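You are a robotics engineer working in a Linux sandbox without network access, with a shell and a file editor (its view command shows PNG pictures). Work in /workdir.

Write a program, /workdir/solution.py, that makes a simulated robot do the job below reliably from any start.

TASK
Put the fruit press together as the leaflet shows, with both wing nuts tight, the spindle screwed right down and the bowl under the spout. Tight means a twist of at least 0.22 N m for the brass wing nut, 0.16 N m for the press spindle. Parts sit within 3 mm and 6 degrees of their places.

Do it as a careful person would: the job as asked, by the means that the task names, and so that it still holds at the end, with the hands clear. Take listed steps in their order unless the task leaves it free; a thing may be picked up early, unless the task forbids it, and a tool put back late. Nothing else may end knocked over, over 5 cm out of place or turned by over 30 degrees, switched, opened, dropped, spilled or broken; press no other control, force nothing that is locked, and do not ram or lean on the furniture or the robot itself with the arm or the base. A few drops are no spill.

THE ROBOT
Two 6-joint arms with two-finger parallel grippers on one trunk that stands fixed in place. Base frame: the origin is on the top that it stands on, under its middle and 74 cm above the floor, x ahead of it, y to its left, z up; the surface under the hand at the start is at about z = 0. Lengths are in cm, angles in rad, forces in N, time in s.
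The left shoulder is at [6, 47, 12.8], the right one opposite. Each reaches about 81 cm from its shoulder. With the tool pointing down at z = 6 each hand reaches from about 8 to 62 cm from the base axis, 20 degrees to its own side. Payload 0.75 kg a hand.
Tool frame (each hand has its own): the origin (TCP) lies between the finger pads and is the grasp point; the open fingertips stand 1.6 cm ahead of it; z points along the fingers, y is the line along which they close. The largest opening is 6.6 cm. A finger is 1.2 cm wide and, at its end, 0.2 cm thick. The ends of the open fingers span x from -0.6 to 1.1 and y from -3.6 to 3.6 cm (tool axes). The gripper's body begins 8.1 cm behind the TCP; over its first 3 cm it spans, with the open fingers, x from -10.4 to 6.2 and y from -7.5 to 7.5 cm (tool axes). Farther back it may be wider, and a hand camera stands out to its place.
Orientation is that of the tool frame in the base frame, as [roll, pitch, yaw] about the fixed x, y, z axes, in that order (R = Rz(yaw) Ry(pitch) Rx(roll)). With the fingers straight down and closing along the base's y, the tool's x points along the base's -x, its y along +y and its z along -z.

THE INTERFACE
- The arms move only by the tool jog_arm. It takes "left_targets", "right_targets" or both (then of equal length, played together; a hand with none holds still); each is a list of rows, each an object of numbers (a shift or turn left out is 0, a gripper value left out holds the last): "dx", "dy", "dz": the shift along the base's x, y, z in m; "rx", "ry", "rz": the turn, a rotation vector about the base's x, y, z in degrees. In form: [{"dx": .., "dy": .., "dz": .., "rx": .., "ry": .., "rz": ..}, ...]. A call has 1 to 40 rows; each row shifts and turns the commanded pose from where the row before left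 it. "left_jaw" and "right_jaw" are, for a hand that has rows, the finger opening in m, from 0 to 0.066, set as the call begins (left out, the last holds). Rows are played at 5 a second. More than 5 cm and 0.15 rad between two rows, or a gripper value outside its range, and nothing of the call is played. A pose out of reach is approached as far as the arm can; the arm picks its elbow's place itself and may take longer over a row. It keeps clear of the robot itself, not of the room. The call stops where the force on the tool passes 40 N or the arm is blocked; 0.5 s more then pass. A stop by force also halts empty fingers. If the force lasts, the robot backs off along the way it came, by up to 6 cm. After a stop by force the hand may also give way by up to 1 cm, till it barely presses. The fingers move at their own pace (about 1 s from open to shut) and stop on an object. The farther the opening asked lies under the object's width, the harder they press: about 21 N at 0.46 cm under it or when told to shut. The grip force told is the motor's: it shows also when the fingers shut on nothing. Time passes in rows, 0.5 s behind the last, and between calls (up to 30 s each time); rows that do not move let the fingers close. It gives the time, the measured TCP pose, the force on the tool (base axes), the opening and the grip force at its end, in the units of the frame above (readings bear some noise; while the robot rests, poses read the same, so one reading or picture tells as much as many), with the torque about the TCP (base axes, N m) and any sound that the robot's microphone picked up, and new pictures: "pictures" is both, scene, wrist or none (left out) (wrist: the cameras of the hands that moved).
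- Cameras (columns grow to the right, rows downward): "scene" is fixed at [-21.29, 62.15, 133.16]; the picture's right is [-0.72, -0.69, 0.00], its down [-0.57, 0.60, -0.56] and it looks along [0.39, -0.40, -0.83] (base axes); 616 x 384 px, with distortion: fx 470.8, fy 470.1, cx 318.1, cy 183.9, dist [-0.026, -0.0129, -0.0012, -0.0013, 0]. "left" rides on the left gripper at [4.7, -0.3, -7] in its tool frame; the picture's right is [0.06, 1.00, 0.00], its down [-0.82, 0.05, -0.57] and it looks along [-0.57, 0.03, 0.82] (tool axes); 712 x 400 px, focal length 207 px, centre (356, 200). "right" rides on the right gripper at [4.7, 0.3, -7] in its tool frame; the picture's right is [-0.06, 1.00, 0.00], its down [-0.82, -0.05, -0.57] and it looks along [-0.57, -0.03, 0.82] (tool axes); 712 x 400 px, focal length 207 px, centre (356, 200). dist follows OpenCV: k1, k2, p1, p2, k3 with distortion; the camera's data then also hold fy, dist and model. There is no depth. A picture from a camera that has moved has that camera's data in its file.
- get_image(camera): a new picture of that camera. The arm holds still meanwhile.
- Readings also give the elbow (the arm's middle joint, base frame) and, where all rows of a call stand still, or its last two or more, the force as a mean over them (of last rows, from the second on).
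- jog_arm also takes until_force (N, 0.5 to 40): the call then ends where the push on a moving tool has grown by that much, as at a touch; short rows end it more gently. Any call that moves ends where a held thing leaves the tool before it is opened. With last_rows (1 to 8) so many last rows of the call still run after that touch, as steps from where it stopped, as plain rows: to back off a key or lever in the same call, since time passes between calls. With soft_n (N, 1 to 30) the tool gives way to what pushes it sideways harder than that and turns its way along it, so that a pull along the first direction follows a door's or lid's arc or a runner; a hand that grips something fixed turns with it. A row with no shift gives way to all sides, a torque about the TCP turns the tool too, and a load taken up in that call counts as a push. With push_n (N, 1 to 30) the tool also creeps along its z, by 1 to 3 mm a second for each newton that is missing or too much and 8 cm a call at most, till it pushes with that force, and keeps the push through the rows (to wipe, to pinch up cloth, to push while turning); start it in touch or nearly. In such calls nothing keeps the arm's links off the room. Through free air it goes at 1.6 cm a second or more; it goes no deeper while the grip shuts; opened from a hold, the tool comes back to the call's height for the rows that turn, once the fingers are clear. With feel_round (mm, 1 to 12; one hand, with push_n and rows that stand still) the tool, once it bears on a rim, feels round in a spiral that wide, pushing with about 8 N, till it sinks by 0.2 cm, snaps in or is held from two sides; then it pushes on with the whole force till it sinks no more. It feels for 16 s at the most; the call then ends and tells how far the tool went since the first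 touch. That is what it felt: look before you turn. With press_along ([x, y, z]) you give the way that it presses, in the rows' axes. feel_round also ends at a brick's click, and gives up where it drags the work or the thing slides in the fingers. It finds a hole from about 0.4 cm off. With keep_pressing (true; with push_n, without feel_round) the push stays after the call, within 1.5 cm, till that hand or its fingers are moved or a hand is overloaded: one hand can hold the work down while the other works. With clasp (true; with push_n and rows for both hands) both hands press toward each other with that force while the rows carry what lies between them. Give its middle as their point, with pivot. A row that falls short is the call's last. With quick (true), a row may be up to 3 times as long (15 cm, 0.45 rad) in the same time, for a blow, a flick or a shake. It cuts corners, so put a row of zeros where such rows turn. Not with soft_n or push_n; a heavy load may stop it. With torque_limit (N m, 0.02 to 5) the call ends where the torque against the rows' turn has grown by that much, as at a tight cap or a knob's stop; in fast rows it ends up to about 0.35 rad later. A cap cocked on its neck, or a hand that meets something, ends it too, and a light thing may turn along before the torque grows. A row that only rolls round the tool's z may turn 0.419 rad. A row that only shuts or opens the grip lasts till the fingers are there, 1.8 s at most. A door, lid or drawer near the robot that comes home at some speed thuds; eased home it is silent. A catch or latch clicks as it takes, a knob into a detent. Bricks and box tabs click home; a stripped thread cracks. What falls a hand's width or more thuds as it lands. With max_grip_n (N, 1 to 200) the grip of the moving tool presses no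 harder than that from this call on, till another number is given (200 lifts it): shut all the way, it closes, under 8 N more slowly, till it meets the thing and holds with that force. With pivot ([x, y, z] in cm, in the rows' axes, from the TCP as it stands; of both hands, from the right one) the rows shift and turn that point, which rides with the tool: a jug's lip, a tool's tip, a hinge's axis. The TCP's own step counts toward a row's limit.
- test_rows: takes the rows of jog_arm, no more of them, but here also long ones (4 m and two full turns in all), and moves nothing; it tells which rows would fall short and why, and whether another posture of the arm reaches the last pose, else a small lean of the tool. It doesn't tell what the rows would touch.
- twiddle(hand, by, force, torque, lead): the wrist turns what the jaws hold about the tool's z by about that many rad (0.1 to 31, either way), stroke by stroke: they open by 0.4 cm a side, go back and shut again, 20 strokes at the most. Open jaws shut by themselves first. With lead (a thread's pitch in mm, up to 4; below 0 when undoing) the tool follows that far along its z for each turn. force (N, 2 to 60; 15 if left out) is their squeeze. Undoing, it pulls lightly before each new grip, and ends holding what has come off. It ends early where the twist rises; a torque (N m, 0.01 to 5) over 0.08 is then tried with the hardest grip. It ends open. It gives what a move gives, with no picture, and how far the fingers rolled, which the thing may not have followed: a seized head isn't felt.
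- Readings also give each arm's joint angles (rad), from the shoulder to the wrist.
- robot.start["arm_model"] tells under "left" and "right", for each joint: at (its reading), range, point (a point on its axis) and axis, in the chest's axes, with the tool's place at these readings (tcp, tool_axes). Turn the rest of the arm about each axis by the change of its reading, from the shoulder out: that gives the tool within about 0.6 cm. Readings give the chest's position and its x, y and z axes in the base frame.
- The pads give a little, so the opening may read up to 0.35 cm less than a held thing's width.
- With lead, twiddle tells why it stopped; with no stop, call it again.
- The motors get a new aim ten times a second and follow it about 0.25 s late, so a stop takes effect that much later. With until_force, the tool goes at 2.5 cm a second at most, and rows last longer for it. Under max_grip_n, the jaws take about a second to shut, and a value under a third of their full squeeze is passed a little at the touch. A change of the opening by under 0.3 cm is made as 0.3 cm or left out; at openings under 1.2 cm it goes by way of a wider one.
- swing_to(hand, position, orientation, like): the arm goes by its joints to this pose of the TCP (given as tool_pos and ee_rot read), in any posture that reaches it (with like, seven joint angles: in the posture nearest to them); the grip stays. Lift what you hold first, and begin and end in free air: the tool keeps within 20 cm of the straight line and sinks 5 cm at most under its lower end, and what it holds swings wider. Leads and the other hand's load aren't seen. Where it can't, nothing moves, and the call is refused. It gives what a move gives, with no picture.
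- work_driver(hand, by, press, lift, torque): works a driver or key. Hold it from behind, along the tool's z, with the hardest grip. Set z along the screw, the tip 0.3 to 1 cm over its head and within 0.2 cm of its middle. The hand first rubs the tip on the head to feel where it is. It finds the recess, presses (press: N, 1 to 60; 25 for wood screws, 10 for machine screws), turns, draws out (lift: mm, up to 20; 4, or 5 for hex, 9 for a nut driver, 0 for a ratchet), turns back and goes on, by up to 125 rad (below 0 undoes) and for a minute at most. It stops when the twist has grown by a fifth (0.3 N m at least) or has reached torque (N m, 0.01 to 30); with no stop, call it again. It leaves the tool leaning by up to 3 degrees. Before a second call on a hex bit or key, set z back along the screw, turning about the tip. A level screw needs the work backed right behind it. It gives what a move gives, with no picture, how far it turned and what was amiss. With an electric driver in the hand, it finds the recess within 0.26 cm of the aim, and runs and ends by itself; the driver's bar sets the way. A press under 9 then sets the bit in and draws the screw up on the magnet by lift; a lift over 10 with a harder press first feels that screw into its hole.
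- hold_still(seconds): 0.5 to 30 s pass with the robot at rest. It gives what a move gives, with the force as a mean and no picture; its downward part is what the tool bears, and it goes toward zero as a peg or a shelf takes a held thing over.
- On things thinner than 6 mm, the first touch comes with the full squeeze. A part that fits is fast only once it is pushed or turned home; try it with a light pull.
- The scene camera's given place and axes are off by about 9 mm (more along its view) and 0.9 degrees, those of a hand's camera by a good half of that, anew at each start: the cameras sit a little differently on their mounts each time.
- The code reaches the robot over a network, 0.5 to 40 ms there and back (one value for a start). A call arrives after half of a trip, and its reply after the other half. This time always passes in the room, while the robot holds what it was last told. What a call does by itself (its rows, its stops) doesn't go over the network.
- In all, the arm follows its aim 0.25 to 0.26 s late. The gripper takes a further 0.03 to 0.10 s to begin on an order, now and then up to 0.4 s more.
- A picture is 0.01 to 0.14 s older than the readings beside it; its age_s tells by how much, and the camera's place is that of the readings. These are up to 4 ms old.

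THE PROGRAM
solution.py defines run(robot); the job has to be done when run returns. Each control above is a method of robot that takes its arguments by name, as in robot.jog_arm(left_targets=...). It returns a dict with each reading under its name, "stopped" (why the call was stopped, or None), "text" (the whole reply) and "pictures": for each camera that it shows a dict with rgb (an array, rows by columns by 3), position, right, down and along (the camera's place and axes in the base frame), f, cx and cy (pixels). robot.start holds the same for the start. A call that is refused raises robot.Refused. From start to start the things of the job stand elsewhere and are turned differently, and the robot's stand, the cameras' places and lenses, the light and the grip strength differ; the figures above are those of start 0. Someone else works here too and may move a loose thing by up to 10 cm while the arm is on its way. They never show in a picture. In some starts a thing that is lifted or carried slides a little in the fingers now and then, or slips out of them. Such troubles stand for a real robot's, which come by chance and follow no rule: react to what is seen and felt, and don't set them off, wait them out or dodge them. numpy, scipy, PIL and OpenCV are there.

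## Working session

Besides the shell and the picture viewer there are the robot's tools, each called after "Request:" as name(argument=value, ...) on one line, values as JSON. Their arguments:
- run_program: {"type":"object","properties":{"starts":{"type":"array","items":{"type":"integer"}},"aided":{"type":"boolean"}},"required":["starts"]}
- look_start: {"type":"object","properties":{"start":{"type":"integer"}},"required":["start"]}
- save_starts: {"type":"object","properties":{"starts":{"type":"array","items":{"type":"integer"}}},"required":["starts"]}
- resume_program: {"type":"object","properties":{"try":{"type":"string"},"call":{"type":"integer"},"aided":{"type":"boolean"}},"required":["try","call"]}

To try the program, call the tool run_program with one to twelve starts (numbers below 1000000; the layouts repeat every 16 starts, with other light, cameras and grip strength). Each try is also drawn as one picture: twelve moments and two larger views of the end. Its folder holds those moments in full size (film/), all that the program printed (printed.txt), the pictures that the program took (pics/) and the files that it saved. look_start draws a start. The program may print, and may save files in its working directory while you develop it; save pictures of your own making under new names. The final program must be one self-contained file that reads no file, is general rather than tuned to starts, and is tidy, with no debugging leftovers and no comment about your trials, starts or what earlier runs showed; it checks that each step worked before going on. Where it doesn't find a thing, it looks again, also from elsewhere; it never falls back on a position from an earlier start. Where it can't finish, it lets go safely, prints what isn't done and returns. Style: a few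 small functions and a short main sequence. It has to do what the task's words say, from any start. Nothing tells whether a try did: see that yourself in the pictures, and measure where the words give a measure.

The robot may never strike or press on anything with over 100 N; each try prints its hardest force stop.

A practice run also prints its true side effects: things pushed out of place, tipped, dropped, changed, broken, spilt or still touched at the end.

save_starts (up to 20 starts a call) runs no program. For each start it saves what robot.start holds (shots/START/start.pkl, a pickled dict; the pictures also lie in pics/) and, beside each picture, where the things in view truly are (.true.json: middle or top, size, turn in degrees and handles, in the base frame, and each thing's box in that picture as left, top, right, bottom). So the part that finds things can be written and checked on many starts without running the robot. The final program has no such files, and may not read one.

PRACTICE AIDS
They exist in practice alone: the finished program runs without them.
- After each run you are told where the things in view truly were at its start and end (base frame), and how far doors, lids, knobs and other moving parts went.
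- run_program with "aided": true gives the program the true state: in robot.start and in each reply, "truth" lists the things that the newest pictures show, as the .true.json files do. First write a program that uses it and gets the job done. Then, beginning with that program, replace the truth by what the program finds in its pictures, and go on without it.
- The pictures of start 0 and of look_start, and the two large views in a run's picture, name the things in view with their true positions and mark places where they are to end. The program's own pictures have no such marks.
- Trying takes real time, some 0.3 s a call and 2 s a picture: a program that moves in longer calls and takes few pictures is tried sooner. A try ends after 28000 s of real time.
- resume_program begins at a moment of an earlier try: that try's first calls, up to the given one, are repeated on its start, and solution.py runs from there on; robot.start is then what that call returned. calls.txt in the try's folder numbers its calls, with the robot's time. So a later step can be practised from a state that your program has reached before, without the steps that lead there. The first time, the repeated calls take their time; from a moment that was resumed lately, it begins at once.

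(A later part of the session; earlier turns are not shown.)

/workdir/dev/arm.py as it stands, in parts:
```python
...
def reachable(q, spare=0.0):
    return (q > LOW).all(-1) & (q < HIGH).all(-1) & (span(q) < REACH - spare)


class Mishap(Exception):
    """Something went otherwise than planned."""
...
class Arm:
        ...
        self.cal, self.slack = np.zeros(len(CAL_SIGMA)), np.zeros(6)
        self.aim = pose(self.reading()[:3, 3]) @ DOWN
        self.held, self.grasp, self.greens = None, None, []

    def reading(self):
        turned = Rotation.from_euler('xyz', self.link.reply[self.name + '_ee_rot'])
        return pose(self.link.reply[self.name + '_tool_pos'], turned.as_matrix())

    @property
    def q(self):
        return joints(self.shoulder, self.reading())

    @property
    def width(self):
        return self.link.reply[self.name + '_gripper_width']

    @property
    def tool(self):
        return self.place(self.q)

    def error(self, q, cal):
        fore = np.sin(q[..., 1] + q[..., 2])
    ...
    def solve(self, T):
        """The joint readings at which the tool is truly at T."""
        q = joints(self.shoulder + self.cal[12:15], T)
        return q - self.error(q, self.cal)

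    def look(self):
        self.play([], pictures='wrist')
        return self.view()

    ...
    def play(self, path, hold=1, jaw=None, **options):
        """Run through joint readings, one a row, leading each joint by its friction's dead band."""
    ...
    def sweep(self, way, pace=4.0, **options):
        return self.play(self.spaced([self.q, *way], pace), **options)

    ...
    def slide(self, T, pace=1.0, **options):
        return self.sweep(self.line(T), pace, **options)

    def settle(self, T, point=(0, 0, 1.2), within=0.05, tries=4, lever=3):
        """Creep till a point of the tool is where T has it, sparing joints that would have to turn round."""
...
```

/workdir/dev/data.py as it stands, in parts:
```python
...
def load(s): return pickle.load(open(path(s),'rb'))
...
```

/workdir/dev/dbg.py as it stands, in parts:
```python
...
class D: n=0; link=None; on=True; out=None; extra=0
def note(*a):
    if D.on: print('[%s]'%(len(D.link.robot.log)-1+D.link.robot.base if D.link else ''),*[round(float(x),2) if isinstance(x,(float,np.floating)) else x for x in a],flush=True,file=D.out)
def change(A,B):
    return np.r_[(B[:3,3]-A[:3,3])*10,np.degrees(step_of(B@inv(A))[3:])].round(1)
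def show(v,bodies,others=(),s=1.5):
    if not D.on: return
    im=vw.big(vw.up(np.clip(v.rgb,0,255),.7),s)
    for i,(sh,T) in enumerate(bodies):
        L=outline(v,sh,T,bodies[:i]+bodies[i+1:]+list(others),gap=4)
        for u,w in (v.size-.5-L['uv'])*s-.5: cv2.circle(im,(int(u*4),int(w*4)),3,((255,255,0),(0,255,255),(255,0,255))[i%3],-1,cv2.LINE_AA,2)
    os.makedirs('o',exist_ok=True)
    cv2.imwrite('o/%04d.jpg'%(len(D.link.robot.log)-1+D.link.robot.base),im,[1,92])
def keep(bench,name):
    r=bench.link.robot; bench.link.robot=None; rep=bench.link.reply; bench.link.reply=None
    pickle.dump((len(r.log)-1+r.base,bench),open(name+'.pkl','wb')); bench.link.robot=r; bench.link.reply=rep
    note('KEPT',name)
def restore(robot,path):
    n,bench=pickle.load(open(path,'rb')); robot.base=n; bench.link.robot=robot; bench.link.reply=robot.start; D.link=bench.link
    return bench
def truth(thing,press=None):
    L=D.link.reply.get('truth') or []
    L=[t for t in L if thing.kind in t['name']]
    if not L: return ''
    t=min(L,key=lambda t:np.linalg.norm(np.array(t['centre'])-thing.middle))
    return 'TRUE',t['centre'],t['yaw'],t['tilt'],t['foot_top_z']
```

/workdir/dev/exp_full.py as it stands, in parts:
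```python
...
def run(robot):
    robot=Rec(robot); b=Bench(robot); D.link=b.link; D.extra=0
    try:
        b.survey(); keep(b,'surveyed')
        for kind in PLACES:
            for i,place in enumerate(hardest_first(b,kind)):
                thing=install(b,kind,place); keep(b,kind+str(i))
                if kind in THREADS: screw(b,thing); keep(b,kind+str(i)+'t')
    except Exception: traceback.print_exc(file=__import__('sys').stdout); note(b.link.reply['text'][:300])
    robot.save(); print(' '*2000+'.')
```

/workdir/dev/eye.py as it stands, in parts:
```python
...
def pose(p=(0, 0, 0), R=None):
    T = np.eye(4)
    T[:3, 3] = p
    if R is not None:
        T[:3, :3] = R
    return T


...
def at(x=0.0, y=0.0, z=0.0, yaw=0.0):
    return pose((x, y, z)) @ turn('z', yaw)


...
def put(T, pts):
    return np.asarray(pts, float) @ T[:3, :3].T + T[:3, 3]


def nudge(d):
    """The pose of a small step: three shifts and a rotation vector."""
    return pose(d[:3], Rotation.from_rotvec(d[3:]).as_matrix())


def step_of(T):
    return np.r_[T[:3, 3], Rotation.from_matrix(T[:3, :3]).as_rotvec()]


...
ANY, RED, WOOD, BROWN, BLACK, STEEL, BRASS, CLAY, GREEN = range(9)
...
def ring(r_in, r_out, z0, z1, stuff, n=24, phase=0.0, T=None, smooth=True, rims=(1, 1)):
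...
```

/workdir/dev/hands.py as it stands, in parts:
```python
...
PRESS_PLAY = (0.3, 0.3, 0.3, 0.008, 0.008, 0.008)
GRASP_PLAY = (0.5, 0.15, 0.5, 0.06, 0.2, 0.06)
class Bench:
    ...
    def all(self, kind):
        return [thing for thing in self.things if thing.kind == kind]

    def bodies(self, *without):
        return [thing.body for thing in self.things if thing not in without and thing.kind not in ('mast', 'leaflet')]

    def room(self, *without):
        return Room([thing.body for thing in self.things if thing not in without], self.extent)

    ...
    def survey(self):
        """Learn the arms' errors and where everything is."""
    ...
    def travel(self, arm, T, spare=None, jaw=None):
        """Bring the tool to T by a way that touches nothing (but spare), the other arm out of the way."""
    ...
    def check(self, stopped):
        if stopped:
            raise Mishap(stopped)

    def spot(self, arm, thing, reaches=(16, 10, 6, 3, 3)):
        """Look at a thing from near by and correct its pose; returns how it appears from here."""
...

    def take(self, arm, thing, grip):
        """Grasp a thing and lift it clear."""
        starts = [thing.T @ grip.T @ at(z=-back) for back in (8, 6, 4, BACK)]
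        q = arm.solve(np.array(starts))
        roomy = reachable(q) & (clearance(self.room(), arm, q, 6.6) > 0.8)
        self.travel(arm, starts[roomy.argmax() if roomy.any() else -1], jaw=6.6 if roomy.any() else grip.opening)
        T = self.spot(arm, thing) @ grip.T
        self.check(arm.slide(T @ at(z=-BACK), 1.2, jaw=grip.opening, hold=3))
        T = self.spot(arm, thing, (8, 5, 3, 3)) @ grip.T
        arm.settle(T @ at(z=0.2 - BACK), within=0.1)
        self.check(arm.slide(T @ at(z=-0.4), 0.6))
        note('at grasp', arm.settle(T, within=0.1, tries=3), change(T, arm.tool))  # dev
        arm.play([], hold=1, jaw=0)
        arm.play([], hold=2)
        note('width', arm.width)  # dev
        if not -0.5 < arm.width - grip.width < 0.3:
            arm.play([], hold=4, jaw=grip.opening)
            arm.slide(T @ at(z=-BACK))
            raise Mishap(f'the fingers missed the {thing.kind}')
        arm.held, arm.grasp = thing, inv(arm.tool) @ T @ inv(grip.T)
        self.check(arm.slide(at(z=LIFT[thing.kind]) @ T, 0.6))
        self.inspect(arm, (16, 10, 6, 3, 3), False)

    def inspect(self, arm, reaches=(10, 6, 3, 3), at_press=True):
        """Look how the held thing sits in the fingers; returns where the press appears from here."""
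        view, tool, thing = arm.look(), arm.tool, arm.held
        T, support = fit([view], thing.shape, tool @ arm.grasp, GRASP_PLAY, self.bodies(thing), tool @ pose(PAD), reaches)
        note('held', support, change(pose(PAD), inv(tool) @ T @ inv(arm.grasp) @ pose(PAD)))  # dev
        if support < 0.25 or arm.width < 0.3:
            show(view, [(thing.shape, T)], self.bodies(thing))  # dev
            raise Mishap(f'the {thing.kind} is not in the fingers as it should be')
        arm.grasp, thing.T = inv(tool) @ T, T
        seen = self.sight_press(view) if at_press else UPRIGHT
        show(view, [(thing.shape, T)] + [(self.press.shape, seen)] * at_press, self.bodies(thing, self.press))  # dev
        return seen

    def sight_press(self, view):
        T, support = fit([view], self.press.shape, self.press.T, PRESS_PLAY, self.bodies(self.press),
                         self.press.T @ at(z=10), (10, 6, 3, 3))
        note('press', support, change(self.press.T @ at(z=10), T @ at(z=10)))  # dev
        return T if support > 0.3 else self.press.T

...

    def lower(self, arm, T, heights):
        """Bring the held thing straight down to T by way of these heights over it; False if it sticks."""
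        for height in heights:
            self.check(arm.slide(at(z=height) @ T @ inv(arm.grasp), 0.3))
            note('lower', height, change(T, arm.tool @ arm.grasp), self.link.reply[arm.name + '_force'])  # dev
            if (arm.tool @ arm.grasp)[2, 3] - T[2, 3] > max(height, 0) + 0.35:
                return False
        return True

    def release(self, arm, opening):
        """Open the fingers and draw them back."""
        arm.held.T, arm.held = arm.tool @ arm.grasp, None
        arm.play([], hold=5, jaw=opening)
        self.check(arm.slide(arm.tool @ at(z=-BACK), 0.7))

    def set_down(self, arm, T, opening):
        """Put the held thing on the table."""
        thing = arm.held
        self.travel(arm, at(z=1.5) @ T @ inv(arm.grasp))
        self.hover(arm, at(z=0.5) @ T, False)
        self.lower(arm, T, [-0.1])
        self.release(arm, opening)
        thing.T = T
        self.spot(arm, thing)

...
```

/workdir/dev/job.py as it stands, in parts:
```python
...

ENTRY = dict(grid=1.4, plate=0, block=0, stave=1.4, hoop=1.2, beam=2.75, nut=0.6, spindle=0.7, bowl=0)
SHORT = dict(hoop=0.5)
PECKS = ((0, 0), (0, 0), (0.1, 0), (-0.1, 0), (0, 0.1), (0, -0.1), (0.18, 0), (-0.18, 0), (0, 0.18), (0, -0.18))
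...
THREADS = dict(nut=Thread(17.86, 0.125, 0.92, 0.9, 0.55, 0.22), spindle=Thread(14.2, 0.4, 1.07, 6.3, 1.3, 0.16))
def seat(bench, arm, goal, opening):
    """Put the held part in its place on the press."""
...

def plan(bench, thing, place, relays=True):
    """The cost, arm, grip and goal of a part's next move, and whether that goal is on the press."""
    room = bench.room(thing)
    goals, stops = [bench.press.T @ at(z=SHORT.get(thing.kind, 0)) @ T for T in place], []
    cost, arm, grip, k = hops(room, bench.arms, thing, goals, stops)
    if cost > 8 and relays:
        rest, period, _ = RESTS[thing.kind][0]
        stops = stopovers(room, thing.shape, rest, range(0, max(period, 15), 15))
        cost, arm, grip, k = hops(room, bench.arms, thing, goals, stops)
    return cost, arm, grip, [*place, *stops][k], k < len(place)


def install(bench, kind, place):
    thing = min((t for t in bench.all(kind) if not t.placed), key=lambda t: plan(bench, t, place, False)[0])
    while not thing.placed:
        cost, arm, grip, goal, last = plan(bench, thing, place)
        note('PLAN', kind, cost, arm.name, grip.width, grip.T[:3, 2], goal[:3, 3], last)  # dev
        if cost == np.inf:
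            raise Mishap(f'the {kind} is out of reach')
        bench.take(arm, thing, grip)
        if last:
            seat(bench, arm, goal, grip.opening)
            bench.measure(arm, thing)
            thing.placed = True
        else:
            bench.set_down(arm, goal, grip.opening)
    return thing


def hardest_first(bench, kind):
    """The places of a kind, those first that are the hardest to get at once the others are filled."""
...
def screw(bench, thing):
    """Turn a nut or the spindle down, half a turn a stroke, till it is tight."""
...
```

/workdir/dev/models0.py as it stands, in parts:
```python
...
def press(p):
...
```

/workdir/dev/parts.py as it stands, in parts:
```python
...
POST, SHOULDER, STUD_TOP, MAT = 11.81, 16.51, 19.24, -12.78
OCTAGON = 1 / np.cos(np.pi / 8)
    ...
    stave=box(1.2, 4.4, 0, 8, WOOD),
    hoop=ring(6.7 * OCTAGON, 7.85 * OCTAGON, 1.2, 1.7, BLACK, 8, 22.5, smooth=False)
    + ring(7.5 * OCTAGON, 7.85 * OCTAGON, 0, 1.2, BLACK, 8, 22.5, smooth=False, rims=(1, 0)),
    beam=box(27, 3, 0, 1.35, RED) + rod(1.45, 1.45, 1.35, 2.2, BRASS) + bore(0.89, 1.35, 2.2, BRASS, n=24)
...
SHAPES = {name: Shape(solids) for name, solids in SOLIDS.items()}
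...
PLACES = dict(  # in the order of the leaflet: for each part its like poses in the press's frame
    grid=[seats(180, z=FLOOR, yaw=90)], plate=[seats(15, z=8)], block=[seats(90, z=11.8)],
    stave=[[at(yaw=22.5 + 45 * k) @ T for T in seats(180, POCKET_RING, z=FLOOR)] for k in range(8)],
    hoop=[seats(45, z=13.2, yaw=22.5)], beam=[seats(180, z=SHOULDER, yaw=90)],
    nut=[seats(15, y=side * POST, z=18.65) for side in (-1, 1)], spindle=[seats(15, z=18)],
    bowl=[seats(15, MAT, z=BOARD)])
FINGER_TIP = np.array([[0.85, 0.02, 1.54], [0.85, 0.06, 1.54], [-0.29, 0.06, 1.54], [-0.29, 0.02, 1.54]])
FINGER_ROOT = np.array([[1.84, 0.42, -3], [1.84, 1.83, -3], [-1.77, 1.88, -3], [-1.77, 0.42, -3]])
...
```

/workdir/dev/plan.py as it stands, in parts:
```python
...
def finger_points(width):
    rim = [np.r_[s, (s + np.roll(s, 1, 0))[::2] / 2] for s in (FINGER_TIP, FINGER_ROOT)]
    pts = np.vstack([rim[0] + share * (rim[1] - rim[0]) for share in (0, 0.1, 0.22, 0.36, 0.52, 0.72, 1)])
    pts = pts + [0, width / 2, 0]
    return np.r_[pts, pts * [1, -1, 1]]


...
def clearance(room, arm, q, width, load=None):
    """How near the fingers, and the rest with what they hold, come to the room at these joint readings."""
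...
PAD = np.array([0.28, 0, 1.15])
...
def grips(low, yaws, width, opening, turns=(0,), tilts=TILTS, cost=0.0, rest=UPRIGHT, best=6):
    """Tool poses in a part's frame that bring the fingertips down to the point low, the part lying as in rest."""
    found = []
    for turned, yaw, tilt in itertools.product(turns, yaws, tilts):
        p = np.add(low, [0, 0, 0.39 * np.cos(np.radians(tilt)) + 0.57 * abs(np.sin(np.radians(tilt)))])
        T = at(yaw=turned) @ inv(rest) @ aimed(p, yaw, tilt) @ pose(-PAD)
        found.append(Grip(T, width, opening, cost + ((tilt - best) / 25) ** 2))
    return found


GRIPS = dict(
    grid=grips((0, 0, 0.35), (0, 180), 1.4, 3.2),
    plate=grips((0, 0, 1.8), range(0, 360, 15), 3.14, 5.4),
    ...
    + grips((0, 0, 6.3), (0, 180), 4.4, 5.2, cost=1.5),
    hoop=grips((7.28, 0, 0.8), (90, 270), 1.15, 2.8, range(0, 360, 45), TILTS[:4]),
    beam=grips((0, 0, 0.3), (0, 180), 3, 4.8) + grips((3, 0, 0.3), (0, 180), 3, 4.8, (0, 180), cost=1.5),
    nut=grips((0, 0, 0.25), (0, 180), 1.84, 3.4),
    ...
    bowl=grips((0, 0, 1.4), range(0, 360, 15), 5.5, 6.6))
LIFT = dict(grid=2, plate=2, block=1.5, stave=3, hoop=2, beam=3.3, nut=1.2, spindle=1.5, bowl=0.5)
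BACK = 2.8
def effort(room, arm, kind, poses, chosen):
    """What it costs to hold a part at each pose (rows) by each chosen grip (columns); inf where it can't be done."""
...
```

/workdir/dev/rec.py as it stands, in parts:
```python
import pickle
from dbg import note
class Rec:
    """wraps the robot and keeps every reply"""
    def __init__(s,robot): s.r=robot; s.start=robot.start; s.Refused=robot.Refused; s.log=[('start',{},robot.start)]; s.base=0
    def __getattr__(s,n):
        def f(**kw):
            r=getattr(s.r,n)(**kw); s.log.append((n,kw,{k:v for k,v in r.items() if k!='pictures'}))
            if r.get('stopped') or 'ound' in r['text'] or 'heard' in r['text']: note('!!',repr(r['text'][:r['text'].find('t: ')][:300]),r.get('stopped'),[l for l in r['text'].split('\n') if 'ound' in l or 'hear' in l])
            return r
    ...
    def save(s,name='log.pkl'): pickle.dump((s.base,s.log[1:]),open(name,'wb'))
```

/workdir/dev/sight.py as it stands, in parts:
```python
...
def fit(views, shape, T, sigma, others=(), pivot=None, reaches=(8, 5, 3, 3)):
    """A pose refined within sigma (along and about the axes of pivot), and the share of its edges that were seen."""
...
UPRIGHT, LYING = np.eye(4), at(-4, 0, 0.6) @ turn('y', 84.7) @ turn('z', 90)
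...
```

View /workdir/v/a.png

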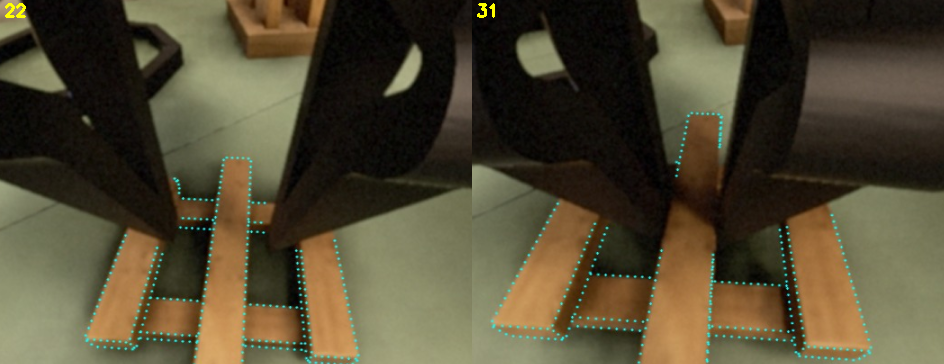

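```bash
cd /workdir/dev; python - <<'E'
import re
s=open('parts.py').read()
s=s.replace("ring(6.7 * OCTAGON, 7.85 * OCTAGON, 1.2, 1.7,","ring(6.7 * OCTAGON, 7.85 * OCTAGON, 1.4, 1.7,").replace("7.85 * OCTAGON, 0, 1.2, BLACK","7.85 * OCTAGON, 0, 1.4, BLACK").replace("z=13.2","z=13")
open('parts.py','w').write(s)
E
cat > exp.py <<'E'
from job import *
from rec import Rec
import traceback
def run(robot):
    robot=Rec(robot); b=Bench(robot); D.link=b.link; D.out=open('notes.txt','w')
    try:
      b.survey(); keep(b,'surveyed')
      for a in b.arms: note('cal',a.name,np.degrees(a.cal[:6]),a.cal[6:9],np.degrees(a.cal[9:12]),a.cal[12:15],np.degrees(a.cal[15:]))
      for thing in b.all('nut')+b.all('beam')+b.all('grid')+b.all('block'):
        g=[g for g in GRIPS[thing.kind]]
        c=[effort(b.room(thing),a,thing.kind,[thing.T],g)[0]+[x.cost for x in g] for a in b.arms]
        k=np.argmin(c); arm=b.arms[k//len(g)]; grip=g[k%len(g)]
        if np.min(c)>50: continue
        b.travel(arm,thing.T@grip.T@at(z=-6),jaw=6.6)
        T=b.spot(arm,thing)@grip.T
        arm.slide(T@at(z=-BACK),1.2,jaw=grip.opening,hold=3)
        S=b.spot(arm,thing,(8,5,3,3)); T=S@grip.T
        arm.slide(T@at(z=-.5),.6); S2=b.spot(arm,thing,(8,5,3,3))
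        out=[]
        for k in range(16):
            arm.play([arm.solve(at(z=-.1)@arm.tool)],hold=1)
            tips=put(arm.tool,np.r_[FINGER_TIP+[0,arm.width/2,0],FINGER_TIP-[0,arm.width/2,0]])[:,2].min()
            out.append((round(tips*10,1),b.link.reply[arm.name+'_force'][2]))
            if out[-1][1]>9: break
        note('TOUCH',thing.kind,arm.name,'r %.0f'%np.linalg.norm((arm.tool[:3,3]-arm.shoulder)[:2]),'appears',S[2,3]*10,S2[2,3]*10,' '.join('%.1f:%.0f'%o for o in out))
        arm.slide(T@at(z=-5))
    except Exception: traceback.print_exc(file=D.out)
    robot.save()
E
```

```text
(no output)
```

Request:
run_program(starts=[13,20,38])

```text
start 13: the program ran to its end; ended at 154 s after 79 calls; force stops 0; side effects: none; picture: runs/018_start13/film.png
truly, at the start (base frame, cm): press stave middle [42.1, 40.6, 4.6], turned -119.0 degrees; press stave middle [40.1, 37.1, 4.6], turned -119.0 degrees; press stave middle [38.1, 33.6, 4.6], turned -119.0 degrees; press stave middle [36.2, 30.1, 4.6], turned -119.0 degrees; press stave middle [47.8, 37.4, 4.6], turned -119.0 degrees; press stave middle [45.9, 33.9, 4.6], turned -119.0 degrees; press stave middle [43.9, 30.4, 4.6], turned -119.0 degrees; press stave middle [41.9, 26.9, 4.6], turned -119.0 degrees; press hoop middle [47.6, 56.7, 0.9], turned 171.0 degrees; drain grid middle [25.0, 58.7, 0.8], turned 137.0 degrees; pressing plate middle [54.5, 10.4, 1.9], turned 13.0 degrees; packing block middle [10.8, -23.3, 1.2], turned 42.0 degrees; cross beam middle [39.7, -24.5, 1.1], turned -87.0 degrees; cider bowl middle [7.6, -8.6, 1.7], turned -169.0 degrees; brass wing nut middle [17.8, -27.7, 1.1], turned -72.0 degrees; brass wing nut middle [21.0, -51.7,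 1.1], turned -162.0 degrees
truly, at the end (base frame, cm): press stave middle [42.1, 40.6, 4.6], turned -119.0 degrees; press stave middle [40.1, 37.1, 4.6], turned -119.0 degrees; press stave middle [38.1, 33.6, 4.6], turned -119.0 degrees; press stave middle [36.2, 30.1, 4.6], turned -119.0 degrees; press stave middle [47.8, 37.4, 4.6], turned -119.0 degrees; press stave middle [45.9, 33.9, 4.6], turned -119.0 degrees; press stave middle [43.9, 30.4, 4.6], turned -119.0 degrees; press stave middle [41.9, 26.9, 4.6], turned -119.0 degrees; press hoop middle [47.6, 56.7, 0.9], turned 171.0 degrees; drain grid middle [25.0, 58.7, 0.8], turned 137.0 degrees; pressing plate middle [54.5, 10.4, 1.9], turned 13.0 degrees; packing block middle [10.8, -23.3, 1.2], turned 42.0 degrees; cross beam middle [39.7, -24.5, 1.1], turned -87.0 degrees; cider bowl middle [7.6, -8.6, 1.7], turned -169.0 degrees; brass wing nut middle [17.8, -27.7, 1.1], turned -72.0 degrees; press spindle middle [37.6, -50.0, 1.1], turned -117.0 degrees

start 20: the program ran to its end; ended at 165 s after 86 calls; force stops 0; side effects: none; picture: runs/018_start20/film.png
truly, at the start (base frame, cm): press stave middle [45.9, 31.1, 4.6], turned -83.0 degrees; press stave middle [46.4, 27.1, 4.6], turned -83.0 degrees; press stave middle [46.9, 23.2, 4.6], turned -83.0 degrees; press stave middle [47.3, 19.2, 4.6], turned -83.0 degrees; press stave middle [52.5, 31.9, 4.6], turned -83.0 degrees; press stave middle [52.9, 27.9, 4.6], turned -83.0 degrees; press stave middle [53.4, 23.9, 4.6], turned -83.0 degrees; press stave middle [53.9, 20.0, 4.6], turned -83.0 degrees; press hoop middle [51.1, 47.8, 0.9], turned -171.0 degrees; drain grid middle [30.2, 25.6, 0.8], turned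 -137.0 degrees; pressing plate middle [35.8, -27.1, 1.9], turned 166.0 degrees; packing block middle [16.7, -13.3, 1.2], turned 50.0 degrees; cross beam middle [50.8, -33.4, 1.1], turned -94.0 degrees; cider bowl middle [19.8, -29.4, 1.7], turned 9.0 degrees; brass wing nut middle [29.6, -39.6, 1.1], turned -76.0 degrees; brass wing nut middle [34.2, -41.4, 1.1], turned 91.0 degrees
truly, at the end (base frame, cm): press stave middle [45.9, 31.1, 4.6], turned -83.0 degrees; press stave middle [46.4, 27.1, 4.6], turned -83.0 degrees; press stave middle [46.9, 23.2, 4.6], turned -83.0 degrees; press stave middle [47.3, 19.2, 4.6], turned -83.0 degrees; press stave middle [52.5, 31.9, 4.6], turned -83.0 degrees; press stave middle [52.9, 27.9, 4.6], turned -83.0 degrees; press stave middle [53.4, 23.9, 4.6], turned -83.0 degrees; press stave middle [53.9, 20.0, 4.6], turned -83.0 degrees; press hoop middle [51.1, 47.8, 0.9], turned -171.0 degrees; drain grid middle [30.1, 25.7, 0.8], turned -137.0 degrees; pressing plate middle [35.8, -27.1, 1.9], turned 166.0 degrees; packing block middle [16.7, -13.3, 1.2], turned 50.0 degrees; cross beam middle [50.8, -33.4, 1.1], turned -94.0 degrees; cider bowl middle [19.8, -29.4, 1.7], turned 9.0 degrees; press spindle middle [25.6, -54.4, 1.1], turned 55.0 degrees; screw holder middle [41.5, -46.5, 1.5], turned -90.0 degrees

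start 38: the program ran to its end; ended at 158 s after 82 calls; force stops 0; side effects: none; picture: runs/018_start38/film.png
truly, at the start (base frame, cm): press stave middle [42.3, 43.7, 4.6], turned -95.0 degrees; press stave middle [41.9, 39.7, 4.6], turned -95.0 degrees; press stave middle [41.5, 35.7, 4.6], turned -95.0 degrees; press stave middle [41.2, 31.7, 4.6], turned -95.0 degrees; press stave middle [48.8, 43.1, 4.6], turned -95.0 degrees; press stave middle [48.5, 39.1, 4.6], turned -95.0 degrees; press stave middle [48.1, 35.1, 4.6], turned -95.0 degrees; press stave middle [47.8, 31.2, 4.6], turned -95.0 degrees; press hoop middle [32.9, 60.2, 0.9], turned -87.0 degrees; drain grid middle [23.8, 42.9, 0.8], turned -28.0 degrees; pressing plate middle [40.9, -13.0, 1.9], turned -176.0 degrees; packing block middle [25.3, -23.6, 1.2], turned 125.0 degrees; cross beam middle [51.0, -22.0, 1.1], turned -90.0 degrees; cider bowl middle [22.8, -6.1, 1.7], turned 46.0 degrees; brass wing nut middle [28.3, -16.0, 1.1], turned 19.0 degrees; brass wing nut middle [25.3, -34.4, 1.1], turned 40.0 degrees
truly, at the end (base frame, cm): press stave middle [42.3, 43.7, 4.6], turned -95.0 degrees; press stave middle [41.9, 39.7, 4.6], turned -95.0 degrees; press stave middle [41.5, 35.7, 4.6], turned -95.0 degrees; press stave middle [41.2, 31.7, 4.6], turned -95.0 degrees; press stave middle [48.8, 43.1, 4.6], turned -95.0 degrees; press stave middle [48.5, 39.1, 4.6], turned -95.0 degrees; press stave middle [48.1, 35.1, 4.6], turned -95.0 degrees; press stave middle [47.8, 31.2, 4.6], turned -95.0 degrees; press hoop middle [32.9, 60.2, 0.9], turned -87.0 degrees; drain grid middle [23.8, 42.9, 0.8], turned -28.0 degrees; pressing plate middle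 [40.9, -13.0, 1.9], turned -176.0 degrees; packing block middle [25.3, -23.6, 1.2], turned 125.0 degrees; cross beam middle [51.0, -22.0, 1.1], turned -90.0 degrees; cider bowl middle [22.8, -6.1, 1.7], turned 46.0 degrees; brass wing nut middle [28.3, -16.0, 1.1], turned 19.0 degrees; brass wing nut middle [25.3, -34.4, 1.1], turned 40.0 degrees
```

```bash
cd /workdir; grep -h "TOUCH\|cal\|Error\|Mishap" runs/01[89]*/notes.txt runs/020*/notes.txt
```

```text
[18] cal left [ 0.12  0.17 -0.1   0.68  0.64 -0.53] [-0.66  0.14  0.17] [ 0.27  0.15 -0.16] [0.43 0.09 0.11] [ 0.28 -0.28]
[18] cal right [ 0.23  0.31 -0.56  0.59 -2.62 -1.09] [ 0.12  0.39 -0.06] [ 0.3  -0.32  0.03] [-0.38 -0.09 -0.05] [-0.06 -0.2 ]
[28] TOUCH nut right r 16 appears -1.78 -1.32 4.0:2 3.0:1 1.0:6 0.8:20
[40] TOUCH nut right r 23 appears -0.27 -0.64 7.0:1 5.3:2 3.7:2 1.2:2 1.1:14
[53] TOUCH beam right r 41 appears 0.35 0.49 7.6:2 6.1:2 4.8:1 2.3:2 0.9:7 1.1:9
[65] TOUCH grid left r 23 appears -2.29 -1.7 3.9:2 2.6:1 2.2:8 2.2:10
[78] TOUCH block right r 25 appears -3.34 -2.94 5.1:3 4.7:2 3.7:2 2.1:2 1.6:10
[18] cal left [-0.62 -0.28  0.05  3.27  0.85 -1.72] [-0.65 -0.11  0.41] [-0.48  0.17 -0.24] [-0.04 -0.05 -0.09] [-0.2  -0.04]
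[18] cal right [ 0.57  0.19 -0.4  -0.53 -0.21  2.22] [0.4  0.46 0.22] [-0.05 -0.07 -0.06] [0.08 0.05 0.07] [-0.06 -0.07]
[29] TOUCH nut right r 25 appears -0.28 -0.02 7.5:1 5.8:2 4.0:2 2.1:1 1.8:10
[43] TOUCH nut right r 29 appears -0.03 -0.09 7.3:2 6.1:1 5.0:2 3.4:1 1.8:6 1.8:9 1.7:13
[60] TOUCH beam right r 47 appears 1.42 1.31 7.3:2 6.3:2 5.2:1 4.0:3 2.5:3 2.4:6 2.4:7 2.3:8 2.3:8 2.3:11
[73] TOUCH grid left r 32 appears -2.1 -1.45 4.9:1 3.5:1 2.7:2 1.8:3 1.5:10
[85] TOUCH block right r 35 appears -2.7 -2.13 4.9:1 3.5:2 1.9:5 1.8:9
[18] cal left [ 0.09  0.16 -0.28  0.81 -0.7  -2.49] [ 0.19  0.04 -0.57] [-0.05 -0.   -0.01] [-0.2   0.19  0.03] [ 0.11 -0.35]
[18] cal right [-0.22 -0.07 -0.06  1.79 -0.76 -2.96] [0.23 0.36 0.78] [-0.12 -0.27  0.04] [ 0.32 -0.13  0.25] [-0.11 -0.01]
[28] TOUCH nut right r 24 appears 0.74 1.11 7.7:2 5.3:1 3.3:4 3.2:17
[40] TOUCH nut right r 39 appears 0.57 1.35 7.3:1 5.0:1 3.9:2 3.4:8 3.4:9
[56] TOUCH beam right r 52 appears 3.01 3.08 8.7:1 8.5:1 6.4:1 4.3:4 4.2:7 4.2:8 4.2:9 4.2:9 4.2:11
[68] TOUCH grid left r 18 appears -1.86 -1.5 4.6:1 2.9:1 1.2:8 1.1:15
[81] TOUCH block right r 31 appears -1.75 -0.73 6.2:1 4.8:2 3.1:3 3.1:8 3.0:15grep: runs/020*/notes.txt: No such file or directory
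```

```bash
cd /workdir; grep -h "PLAN\|width\|measure" runs/016*/printed.txt | cut -c1-150 | head -16; python - <<'E'
import json,glob
seen={}
for f in glob.glob('/workdir/shots/*/pics/*.true.json')+glob.glob('/workdir/shots/*/*.true.json'):
    d=json.load(open(f))
    for t in (d if isinstance(d,list) else d.get('things',[])):
        seen.setdefault(t['name'],{k:v for k,v in t.items() if k not in('box','name')})
for k,v in seen.items(): print(k,v)
E
```

```text
[18] PLAN grid 4.01 left 1.4 [-0.14  0.   -0.99] [0.  0.  6.4] True
[29] width 1.27
[39] measure grid 0.57 [-0.03  0.    6.17] 89.99 0.16 ('TRUE', [30.9, 5.1, 7.2], 90.0, 0, [6.4, 8.0])
[39] PLAN plate 4.16 left 3.14 [ 0.27 -0.07 -0.96] [0. 0. 8.] True
[52] width 3.09
[70] measure plate 0.67 [ 0.04 -0.03  8.03] -0.93 0.83 ('TRUE', [31.0, 5.0, 9.9], 16.0, 0, [8.0, 11.8])
[70] PLAN block 4.32 right 4.6 [ 0.    0.28 -0.96] [ 0.   0.  11.8] True
[82] width 4.49
[94] measure block 0.66 [-0.01  0.18 11.5 ] 0.88 1.02 ('TRUE', [31.0, 5.0, 13.0], 1.0, 0, [11.8, 14.2])
[94] PLAN stave 5.66 left 4.4 [ 0.28  0.   -0.96] [ 2.61 -6.29  6.4 ] True
[106] width 4.3
[135] measure stave 0.57 [ 2.53 -6.2   6.32] -67.96 0.48 ('TRUE', [33.5, -1.3, 10.4], 112.0, 0, [6.4, 14.4])
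[135] PLAN stave 4.22 left 1.2 [-0.   -0.28 -0.96] [ 6.29 -2.61  6.4 ] True
[149] width 1.08
[194] measure stave 0.59 [ 6.47 -1.95  6.56] -21.55 2.97 ('TRUE', [37.3, 2.4, 10.4], 158.0, 0, [6.4, 14.4])
[194] PLAN stave 4.04 left 1.2 [-0.   -0.14 -0.99] [-2.61 -6.29  6.4 ] True
press stave {'centre': [42.9, 42.6, 4.6], 'size': [1.2, 4.4, 8.0], 'yaw': -99.0, 'tilt': 0, 'foot_top_z': [0.6, 8.6]}
press hoop {'centre': [58.6, 59.9, 0.9], 'size': [15.7, 15.7, 1.7], 'yaw': 134.0, 'tilt': 0, 'foot_top_z': [0.0, 1.7]}
drain grid {'centre': [22.7, 41.4, 0.8], 'size': [10.6, 8.8, 1.6], 'yaw': 126.0, 'tilt': 0, 'foot_top_z': [0.0, 1.6]}
pressing plate {'centre': [39.8, -13.4, 1.9], 'size': [11.6, 11.6, 3.8], 'yaw': 19.0, 'tilt': 0, 'foot_top_z': [0.0, 3.8]}
packing block {'centre': [21.5, -20.4, 1.2], 'size': [4.6, 4.6, 2.4], 'yaw': 4.0, 'tilt': 0, 'foot_top_z': [0.0, 2.4]}
cross beam {'centre': [51.7, -25.7, 1.1], 'size': [27.0, 3.0, 2.2], 'yaw': -90.0, 'tilt': 0, 'foot_top_z': [0.0, 2.2]}
cider bowl {'centre': [23.4, -11.4, 1.7], 'size': [5.6, 5.6, 3.3], 'yaw': -138.0, 'tilt': 0, 'foot_top_z': [0.0, 3.3]}
brass wing nut {'centre': [31.6, -32.4, 1.1], 'size': [4.4, 1.8, 2.1], 'yaw': -25.0, 'tilt': 0, 'foot_top_z': [0.0, 2.1]}
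press spindle {'centre': [29.9, -52.4, 3.6], 'size': [8.4, 2.2, 7.2], 'yaw': -55.0, 'tilt': 0, 'foot_top_z': [0.0, 7.2]}
```

```bash
cd /workdir/dev
python - <<'E'
s=open('plan.py').read()
s=s.replace("0.39 * np.cos(np.radians(tilt))","0.55 * np.cos(np.radians(tilt))")
s=s.replace("rim = [np.r_[s, (s + np.roll(s, 1, 0))[::2] / 2] for s in (FINGER_TIP, FINGER_ROOT)]","rim = [np.r_[s, (s + np.roll(s, 1, 0))[::2] / 2] for s in (FINGER_TIP + [0, 0, 0.15], FINGER_ROOT)]")
s=s.replace("grid=grips((0, 0, 0.35)","grid=grips((0, 0, 0.45)").replace("beam=grips((0, 0, 0.3), (0, 180), 3, 4.8) + grips((3, 0, 0.3)","beam=grips((0, 0, 0.25), (0, 180), 3, 4.8) + grips((3, 0, 0.25)")
s=s.replace("hoop=grips((7.28, 0, 0.8)","hoop=grips((7.28, 0, 0.75)").replace("beam=3.3,","beam=3.8,")
open('plan.py','w').write(s)

s=open('hands.py').read()
a=s.index("    def take(self"); b=s.index("    def lower(self")
s=s[:a]+'''    def take(self, arm, thing, grip):
        """Grasp a thing and lift it clear."""
        starts = [thing.T @ grip.T @ at(z=-back) for back in (8, 6, 4, BACK)]
        q = arm.solve(np.array(starts))
        roomy = reachable(q) & (clearance(self.room(), arm, q, 6.6) > 0.8)
        self.travel(arm, starts[roomy.argmax() if roomy.any() else -1], jaw=6.6 if roomy.any() else grip.opening)
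        T = self.spot(arm, thing) @ grip.T
        self.check(arm.slide(T @ at(z=-BACK), 1.2, jaw=grip.opening, hold=3))
        seen = self.spot(arm, thing, (8, 5, 3, 3))
        T = at(z=max(0, (thing.T - seen)[2, 3])) @ seen @ grip.T
        arm.settle(T @ at(z=0.2 - BACK), within=0.1)
        self.check(arm.slide(T @ at(z=-0.4), 0.6))
        note('at grasp', arm.settle(T, within=0.1, tries=3), change(T, arm.tool), arm.force)  # dev
        if arm.force[2] > 8:
            arm.slide(at(z=0.15) @ arm.tool)
        arm.play([], hold=1, jaw=0)
        arm.play([], hold=2)
        note('width', arm.width)  # dev
        if not -0.5 < arm.width - grip.width < 0.3:
            arm.play([], hold=4, jaw=grip.opening)
            arm.slide(T @ at(z=-BACK))
            raise Mishap(f'the fingers missed the {thing.kind}')
        arm.held, arm.grasp = thing, inv(arm.tool) @ seen
        self.check(arm.slide(at(z=LIFT[thing.kind]) @ T, 0.6))
        self.inspect(arm, (16, 10, 6, 3, 3))

    def inspect(self, arm, reaches=(10, 6, 3, 3)):
        """Look how the held thing sits in the fingers; returns the view."""
        view, tool, thing = arm.look(), arm.tool, arm.held
        T, support = fit([view], thing.shape, tool @ arm.grasp, GRASP_PLAY, self.bodies(thing), tool @ pose(PAD), reaches)
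        note('held', support, change(pose(PAD), inv(tool) @ T @ inv(arm.grasp) @ pose(PAD)), truth(thing))  # dev
        show(view, [(thing.shape, T)], self.bodies(thing))  # dev
        if support < 0.25 or arm.width < 0.3:
            raise Mishap(f'the {thing.kind} is not in the fingers as it should be')
        arm.grasp, thing.T = inv(tool) @ T, T
        return view

    def sight(self, views):
        """Where the press appears in these views, which show the small errors of the arm's present posture."""
        T, support = fit(views, self.press.shape, self.press.T, PRESS_PLAY, self.bodies(self.press),
                         self.press.T @ at(z=10), (10, 6, 3, 3))
        note('press', support, change(self.press.T @ at(z=10), T @ at(z=10)))  # dev
        show(views[-1], [(self.press.shape, T)] + [a.held.body for a in self.arms if a.held], self.bodies(self.press))  # dev
        return T if support > 0.3 else self.press.T

    def hover(self, arm, goal, frame=None):
        """Line the held thing up with a pose in a frame, by default the press as it appears; returns that frame."""
        for _ in range(3):
            view = self.inspect(arm)
            seen = self.sight([view]) if frame is None else frame
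            T, foot = seen @ goal @ inv(arm.grasp), arm.grasp[:3, 3]
            if not reachable(arm.solve(T), -0.5):
                raise Mishap('out of reach')
            far = np.linalg.norm(put(arm.tool, foot) - put(T, foot))
            if far > 0.3:
                self.check(arm.slide(T, 0.5))
            left = arm.settle(T, foot, lever=max(3, arm.held.shape.corners[:, 0].max()))
            note('hover', far, left, change(T @ arm.grasp, arm.tool @ arm.grasp))  # dev
            if far < 0.5:
                break
        return seen

'''+s[b:]
s=s.replace("self.hover(arm, at(z=0.5) @ T, False)","self.hover(arm, at(z=0.5) @ T, UPRIGHT)").replace("seen = self.sight_press(view)","seen = self.sight([view])")
open('hands.py','w').write(s)

s=open('arm.py').read()
s=s.replace('''    @property
    def tool(self):''','''    @property
    def force(self):
        return np.array(self.link.reply[self.name + '_force'])

    @property
    def tool(self):''')
open('arm.py','w').write(s)

s=open('job.py').read()
s=s.replace("hoop=1.2, beam=2.75","hoop=1.4, beam=2.75").replace("SHORT = dict(hoop=0.5)","SHORT = dict(hoop=0.7)")
s=s.replace('''def plan(bench''','''def seat_beam(bench, arm, goal, opening):
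    """Thread the beam on the studs. It hides them, so the press is sighted from both sides first."""
    above, offsets = at(z=LIFT['beam']) @ goal, []
    for x in (-5, 5):
        T = bench.press.T @ at(x) @ above @ inv(arm.grasp)
        if reachable(arm.solve(T)):
            bench.travel(arm, T)
            offsets.append(step_of(inv(bench.press.T) @ bench.sight([bench.inspect(arm)])))
    seen = bench.press.T @ nudge(np.mean(offsets or [np.zeros(6)], 0))
    for x, y in PECKS:
        T = seen @ goal @ at(x, y)
        bench.hover(arm, at(z=ENTRY['beam'] + 0.8) @ T, UPRIGHT)
        arm.settle(at(z=ENTRY['beam'] + 0.45) @ T @ inv(arm.grasp), arm.grasp[:3, 3], tries=2, lever=12)
        bench.lower(arm, T, [ENTRY['beam'] - 0.5])
        for swing in (0.8, 1.6, 2.4, 0):
            bench.inspect(arm)
            holes = put(arm.held.T, [(POST, 0, 0), (-POST, 0, 0)])
            depth = STUD_TOP - put(inv(seen), holes)[:, 2]
            note('depth', depth, arm.force)  # dev
            if depth.min() > 0.25:
                for height in (1.4, 0.6, -0.1):
                    bench.lower(arm, seen @ goal, [height])
                    bench.inspect(arm)
                return bench.release(arm, opening)
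            if np.ptp(depth) < 0.4 or not swing:
                break
            stud = pose(holes[depth.argmax()])
            way = [stud @ at(z=-down, yaw=side * swing) @ inv(stud) @ arm.tool for down, side in ((0.05, 1), (0.15, -1), (0.2, 0))]
            bench.check(arm.sweep(arm.solve(np.array(way)), 0.08))
        bench.check(arm.slide(at(z=LIFT['beam'] + 1) @ T @ inv(arm.grasp), 0.4))
    raise Mishap('the beam does not go on')


def plan(bench''')
s=s.replace("            seat(bench, arm, goal, grip.opening)","            (seat_beam if kind == 'beam' else seat)(bench, arm, goal, grip.opening)")
open('job.py','w').write(s)
E
cat > exp.py <<'E'
from job import *
from rec import Rec
import traceback
def run(robot):
    robot=Rec(robot); D.out=open('notes.txt','w'); D.extra=0
    b=restore(robot,'/workdir/runs/016_start13/hoop0.pkl')
    h=b.all('hoop')[0]; h.shape=SHAPES['hoop']; h.T=b.press.T@PLACES['hoop'][0][0]
    try:
        for kind in ('beam','nut'):
            for i,place in enumerate(hardest_first(b,kind)):
                thing=install(b,kind,place); keep(b,kind+str(i))
                if kind in THREADS: screw(b,thing); keep(b,kind+str(i)+'t'); break
    except Exception: traceback.print_exc(file=D.out); note(b.link.reply['text'][:300])
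    robot.save()
E
python f1.py 0 3 8 13 2>&1 | tail -12 | cut -c1-400
```

```text
0 37s stave >l5.8(15,0)rW r1.9/39 >l4.2(15,0)r r3.0/48 >l4.2(15,0)r r4.9>l4.2(15,0)r >l4.1(15,0)r l2.2 | hoop >l4.1(12,16)r | beam r0.1 | spindle r0.8/56
3 21s stave l1.7W l1.4 l0.1 l0.1 l0.0 l0.1 l0.6 l1.0 | hoop l0.0 | beam >r4.2(12,-10)l | spindle r0.5/56
8 41s stave >l7.3(15,0)rW r3.6/48 >l4.0(16,0)r l1.9/39 >l4.1(16,0)r >l4.1(16,0)r >l4.0(16,0)r >l4.0(16,0)r | hoop >l4.0(14,15)r | beam r0.0 | spindle r4.0>r4.0/84
13 21s stave l1.7W l0.2 l0.0 l0.1 l0.1 l0.0 l0.1 l0.0 | hoop l0.0 | beam r1.4 | spindle r0.0/56
```

Request:
resume_program(try="016_start13", call=489, aided=true)

```text
start 13: the program ran to its end; ended at 1227 s after 179 calls; force stops 0; side effects: none; picture: runs/019_start13/film.png
truly, at the start (base frame, cm): press stave middle [42.1, 40.6, 4.6], turned -119.0 degrees; press stave middle [40.1, 37.1, 4.6], turned -119.0 degrees; press stave middle [38.1, 33.6, 4.6], turned -119.0 degrees; press stave middle [36.2, 30.1, 4.6], turned -119.0 degrees; press stave middle [47.8, 37.4, 4.6], turned -119.0 degrees; press stave middle [45.9, 33.9, 4.6], turned -119.0 degrees; press stave middle [43.9, 30.4, 4.6], turned -119.0 degrees; press stave middle [41.9, 26.9, 4.6], turned -119.0 degrees; press hoop middle [47.6, 56.7, 0.9], turned 171.0 degrees; drain grid middle [25.0, 58.7, 0.8], turned 137.0 degrees; pressing plate middle [54.5, 10.4, 1.9], turned 13.0 degrees; packing block middle [10.8, -23.3, 1.2], turned 42.0 degrees; cross beam middle [39.7, -24.5, 1.1], turned -87.0 degrees; cider bowl middle [7.6, -8.6, 1.7], turned -169.0 degrees; brass wing nut middle [17.8, -27.7, 1.1], turned -72.0 degrees; brass wing nut middle [21.0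, -51.7, 1.1], turned -162.0 degrees
truly, at the end (base frame, cm): press stave middle [33.5, -1.3, 10.4], turned 112.0 degrees; press stave middle [24.8, 2.4, 10.4], turned -157.0 degrees; press stave middle [28.4, 11.3, 10.4], turned -66.0 degrees; press stave middle [37.3, 7.6, 10.4], turned -157.0 degrees; press stave middle [28.4, -1.2, 10.4], turned -112.0 degrees; press stave middle [33.6, 11.3, 10.4], turned -113.0 degrees; press stave middle [24.7, 7.6, 10.4], turned 158.0 degrees; press stave middle [37.3, 2.4, 10.4], turned 158.0 degrees; press hoop middle [31.2, 5.1, 13.9], turned 158.0 degrees; pressing plate middle [31.0, 5.0, 9.9], turned 16.0 degrees; packing block middle [31.0, 5.0, 13.0], turned 1.0 degrees; cross beam middle [30.9, 5.0, 17.6], turned 90.0 degrees; cider bowl middle [7.6, -8.6, 1.7], turned -169.0 degrees; brass wing nut middle [31.0, -6.8, 19.0], turned 174.0 degrees; brass wing nut middle [21.0, -51.7, 1.1], turned -162.0 degrees; press spindle middle [37.6, -50.0, 1.1], turned -117.0 degrees
```

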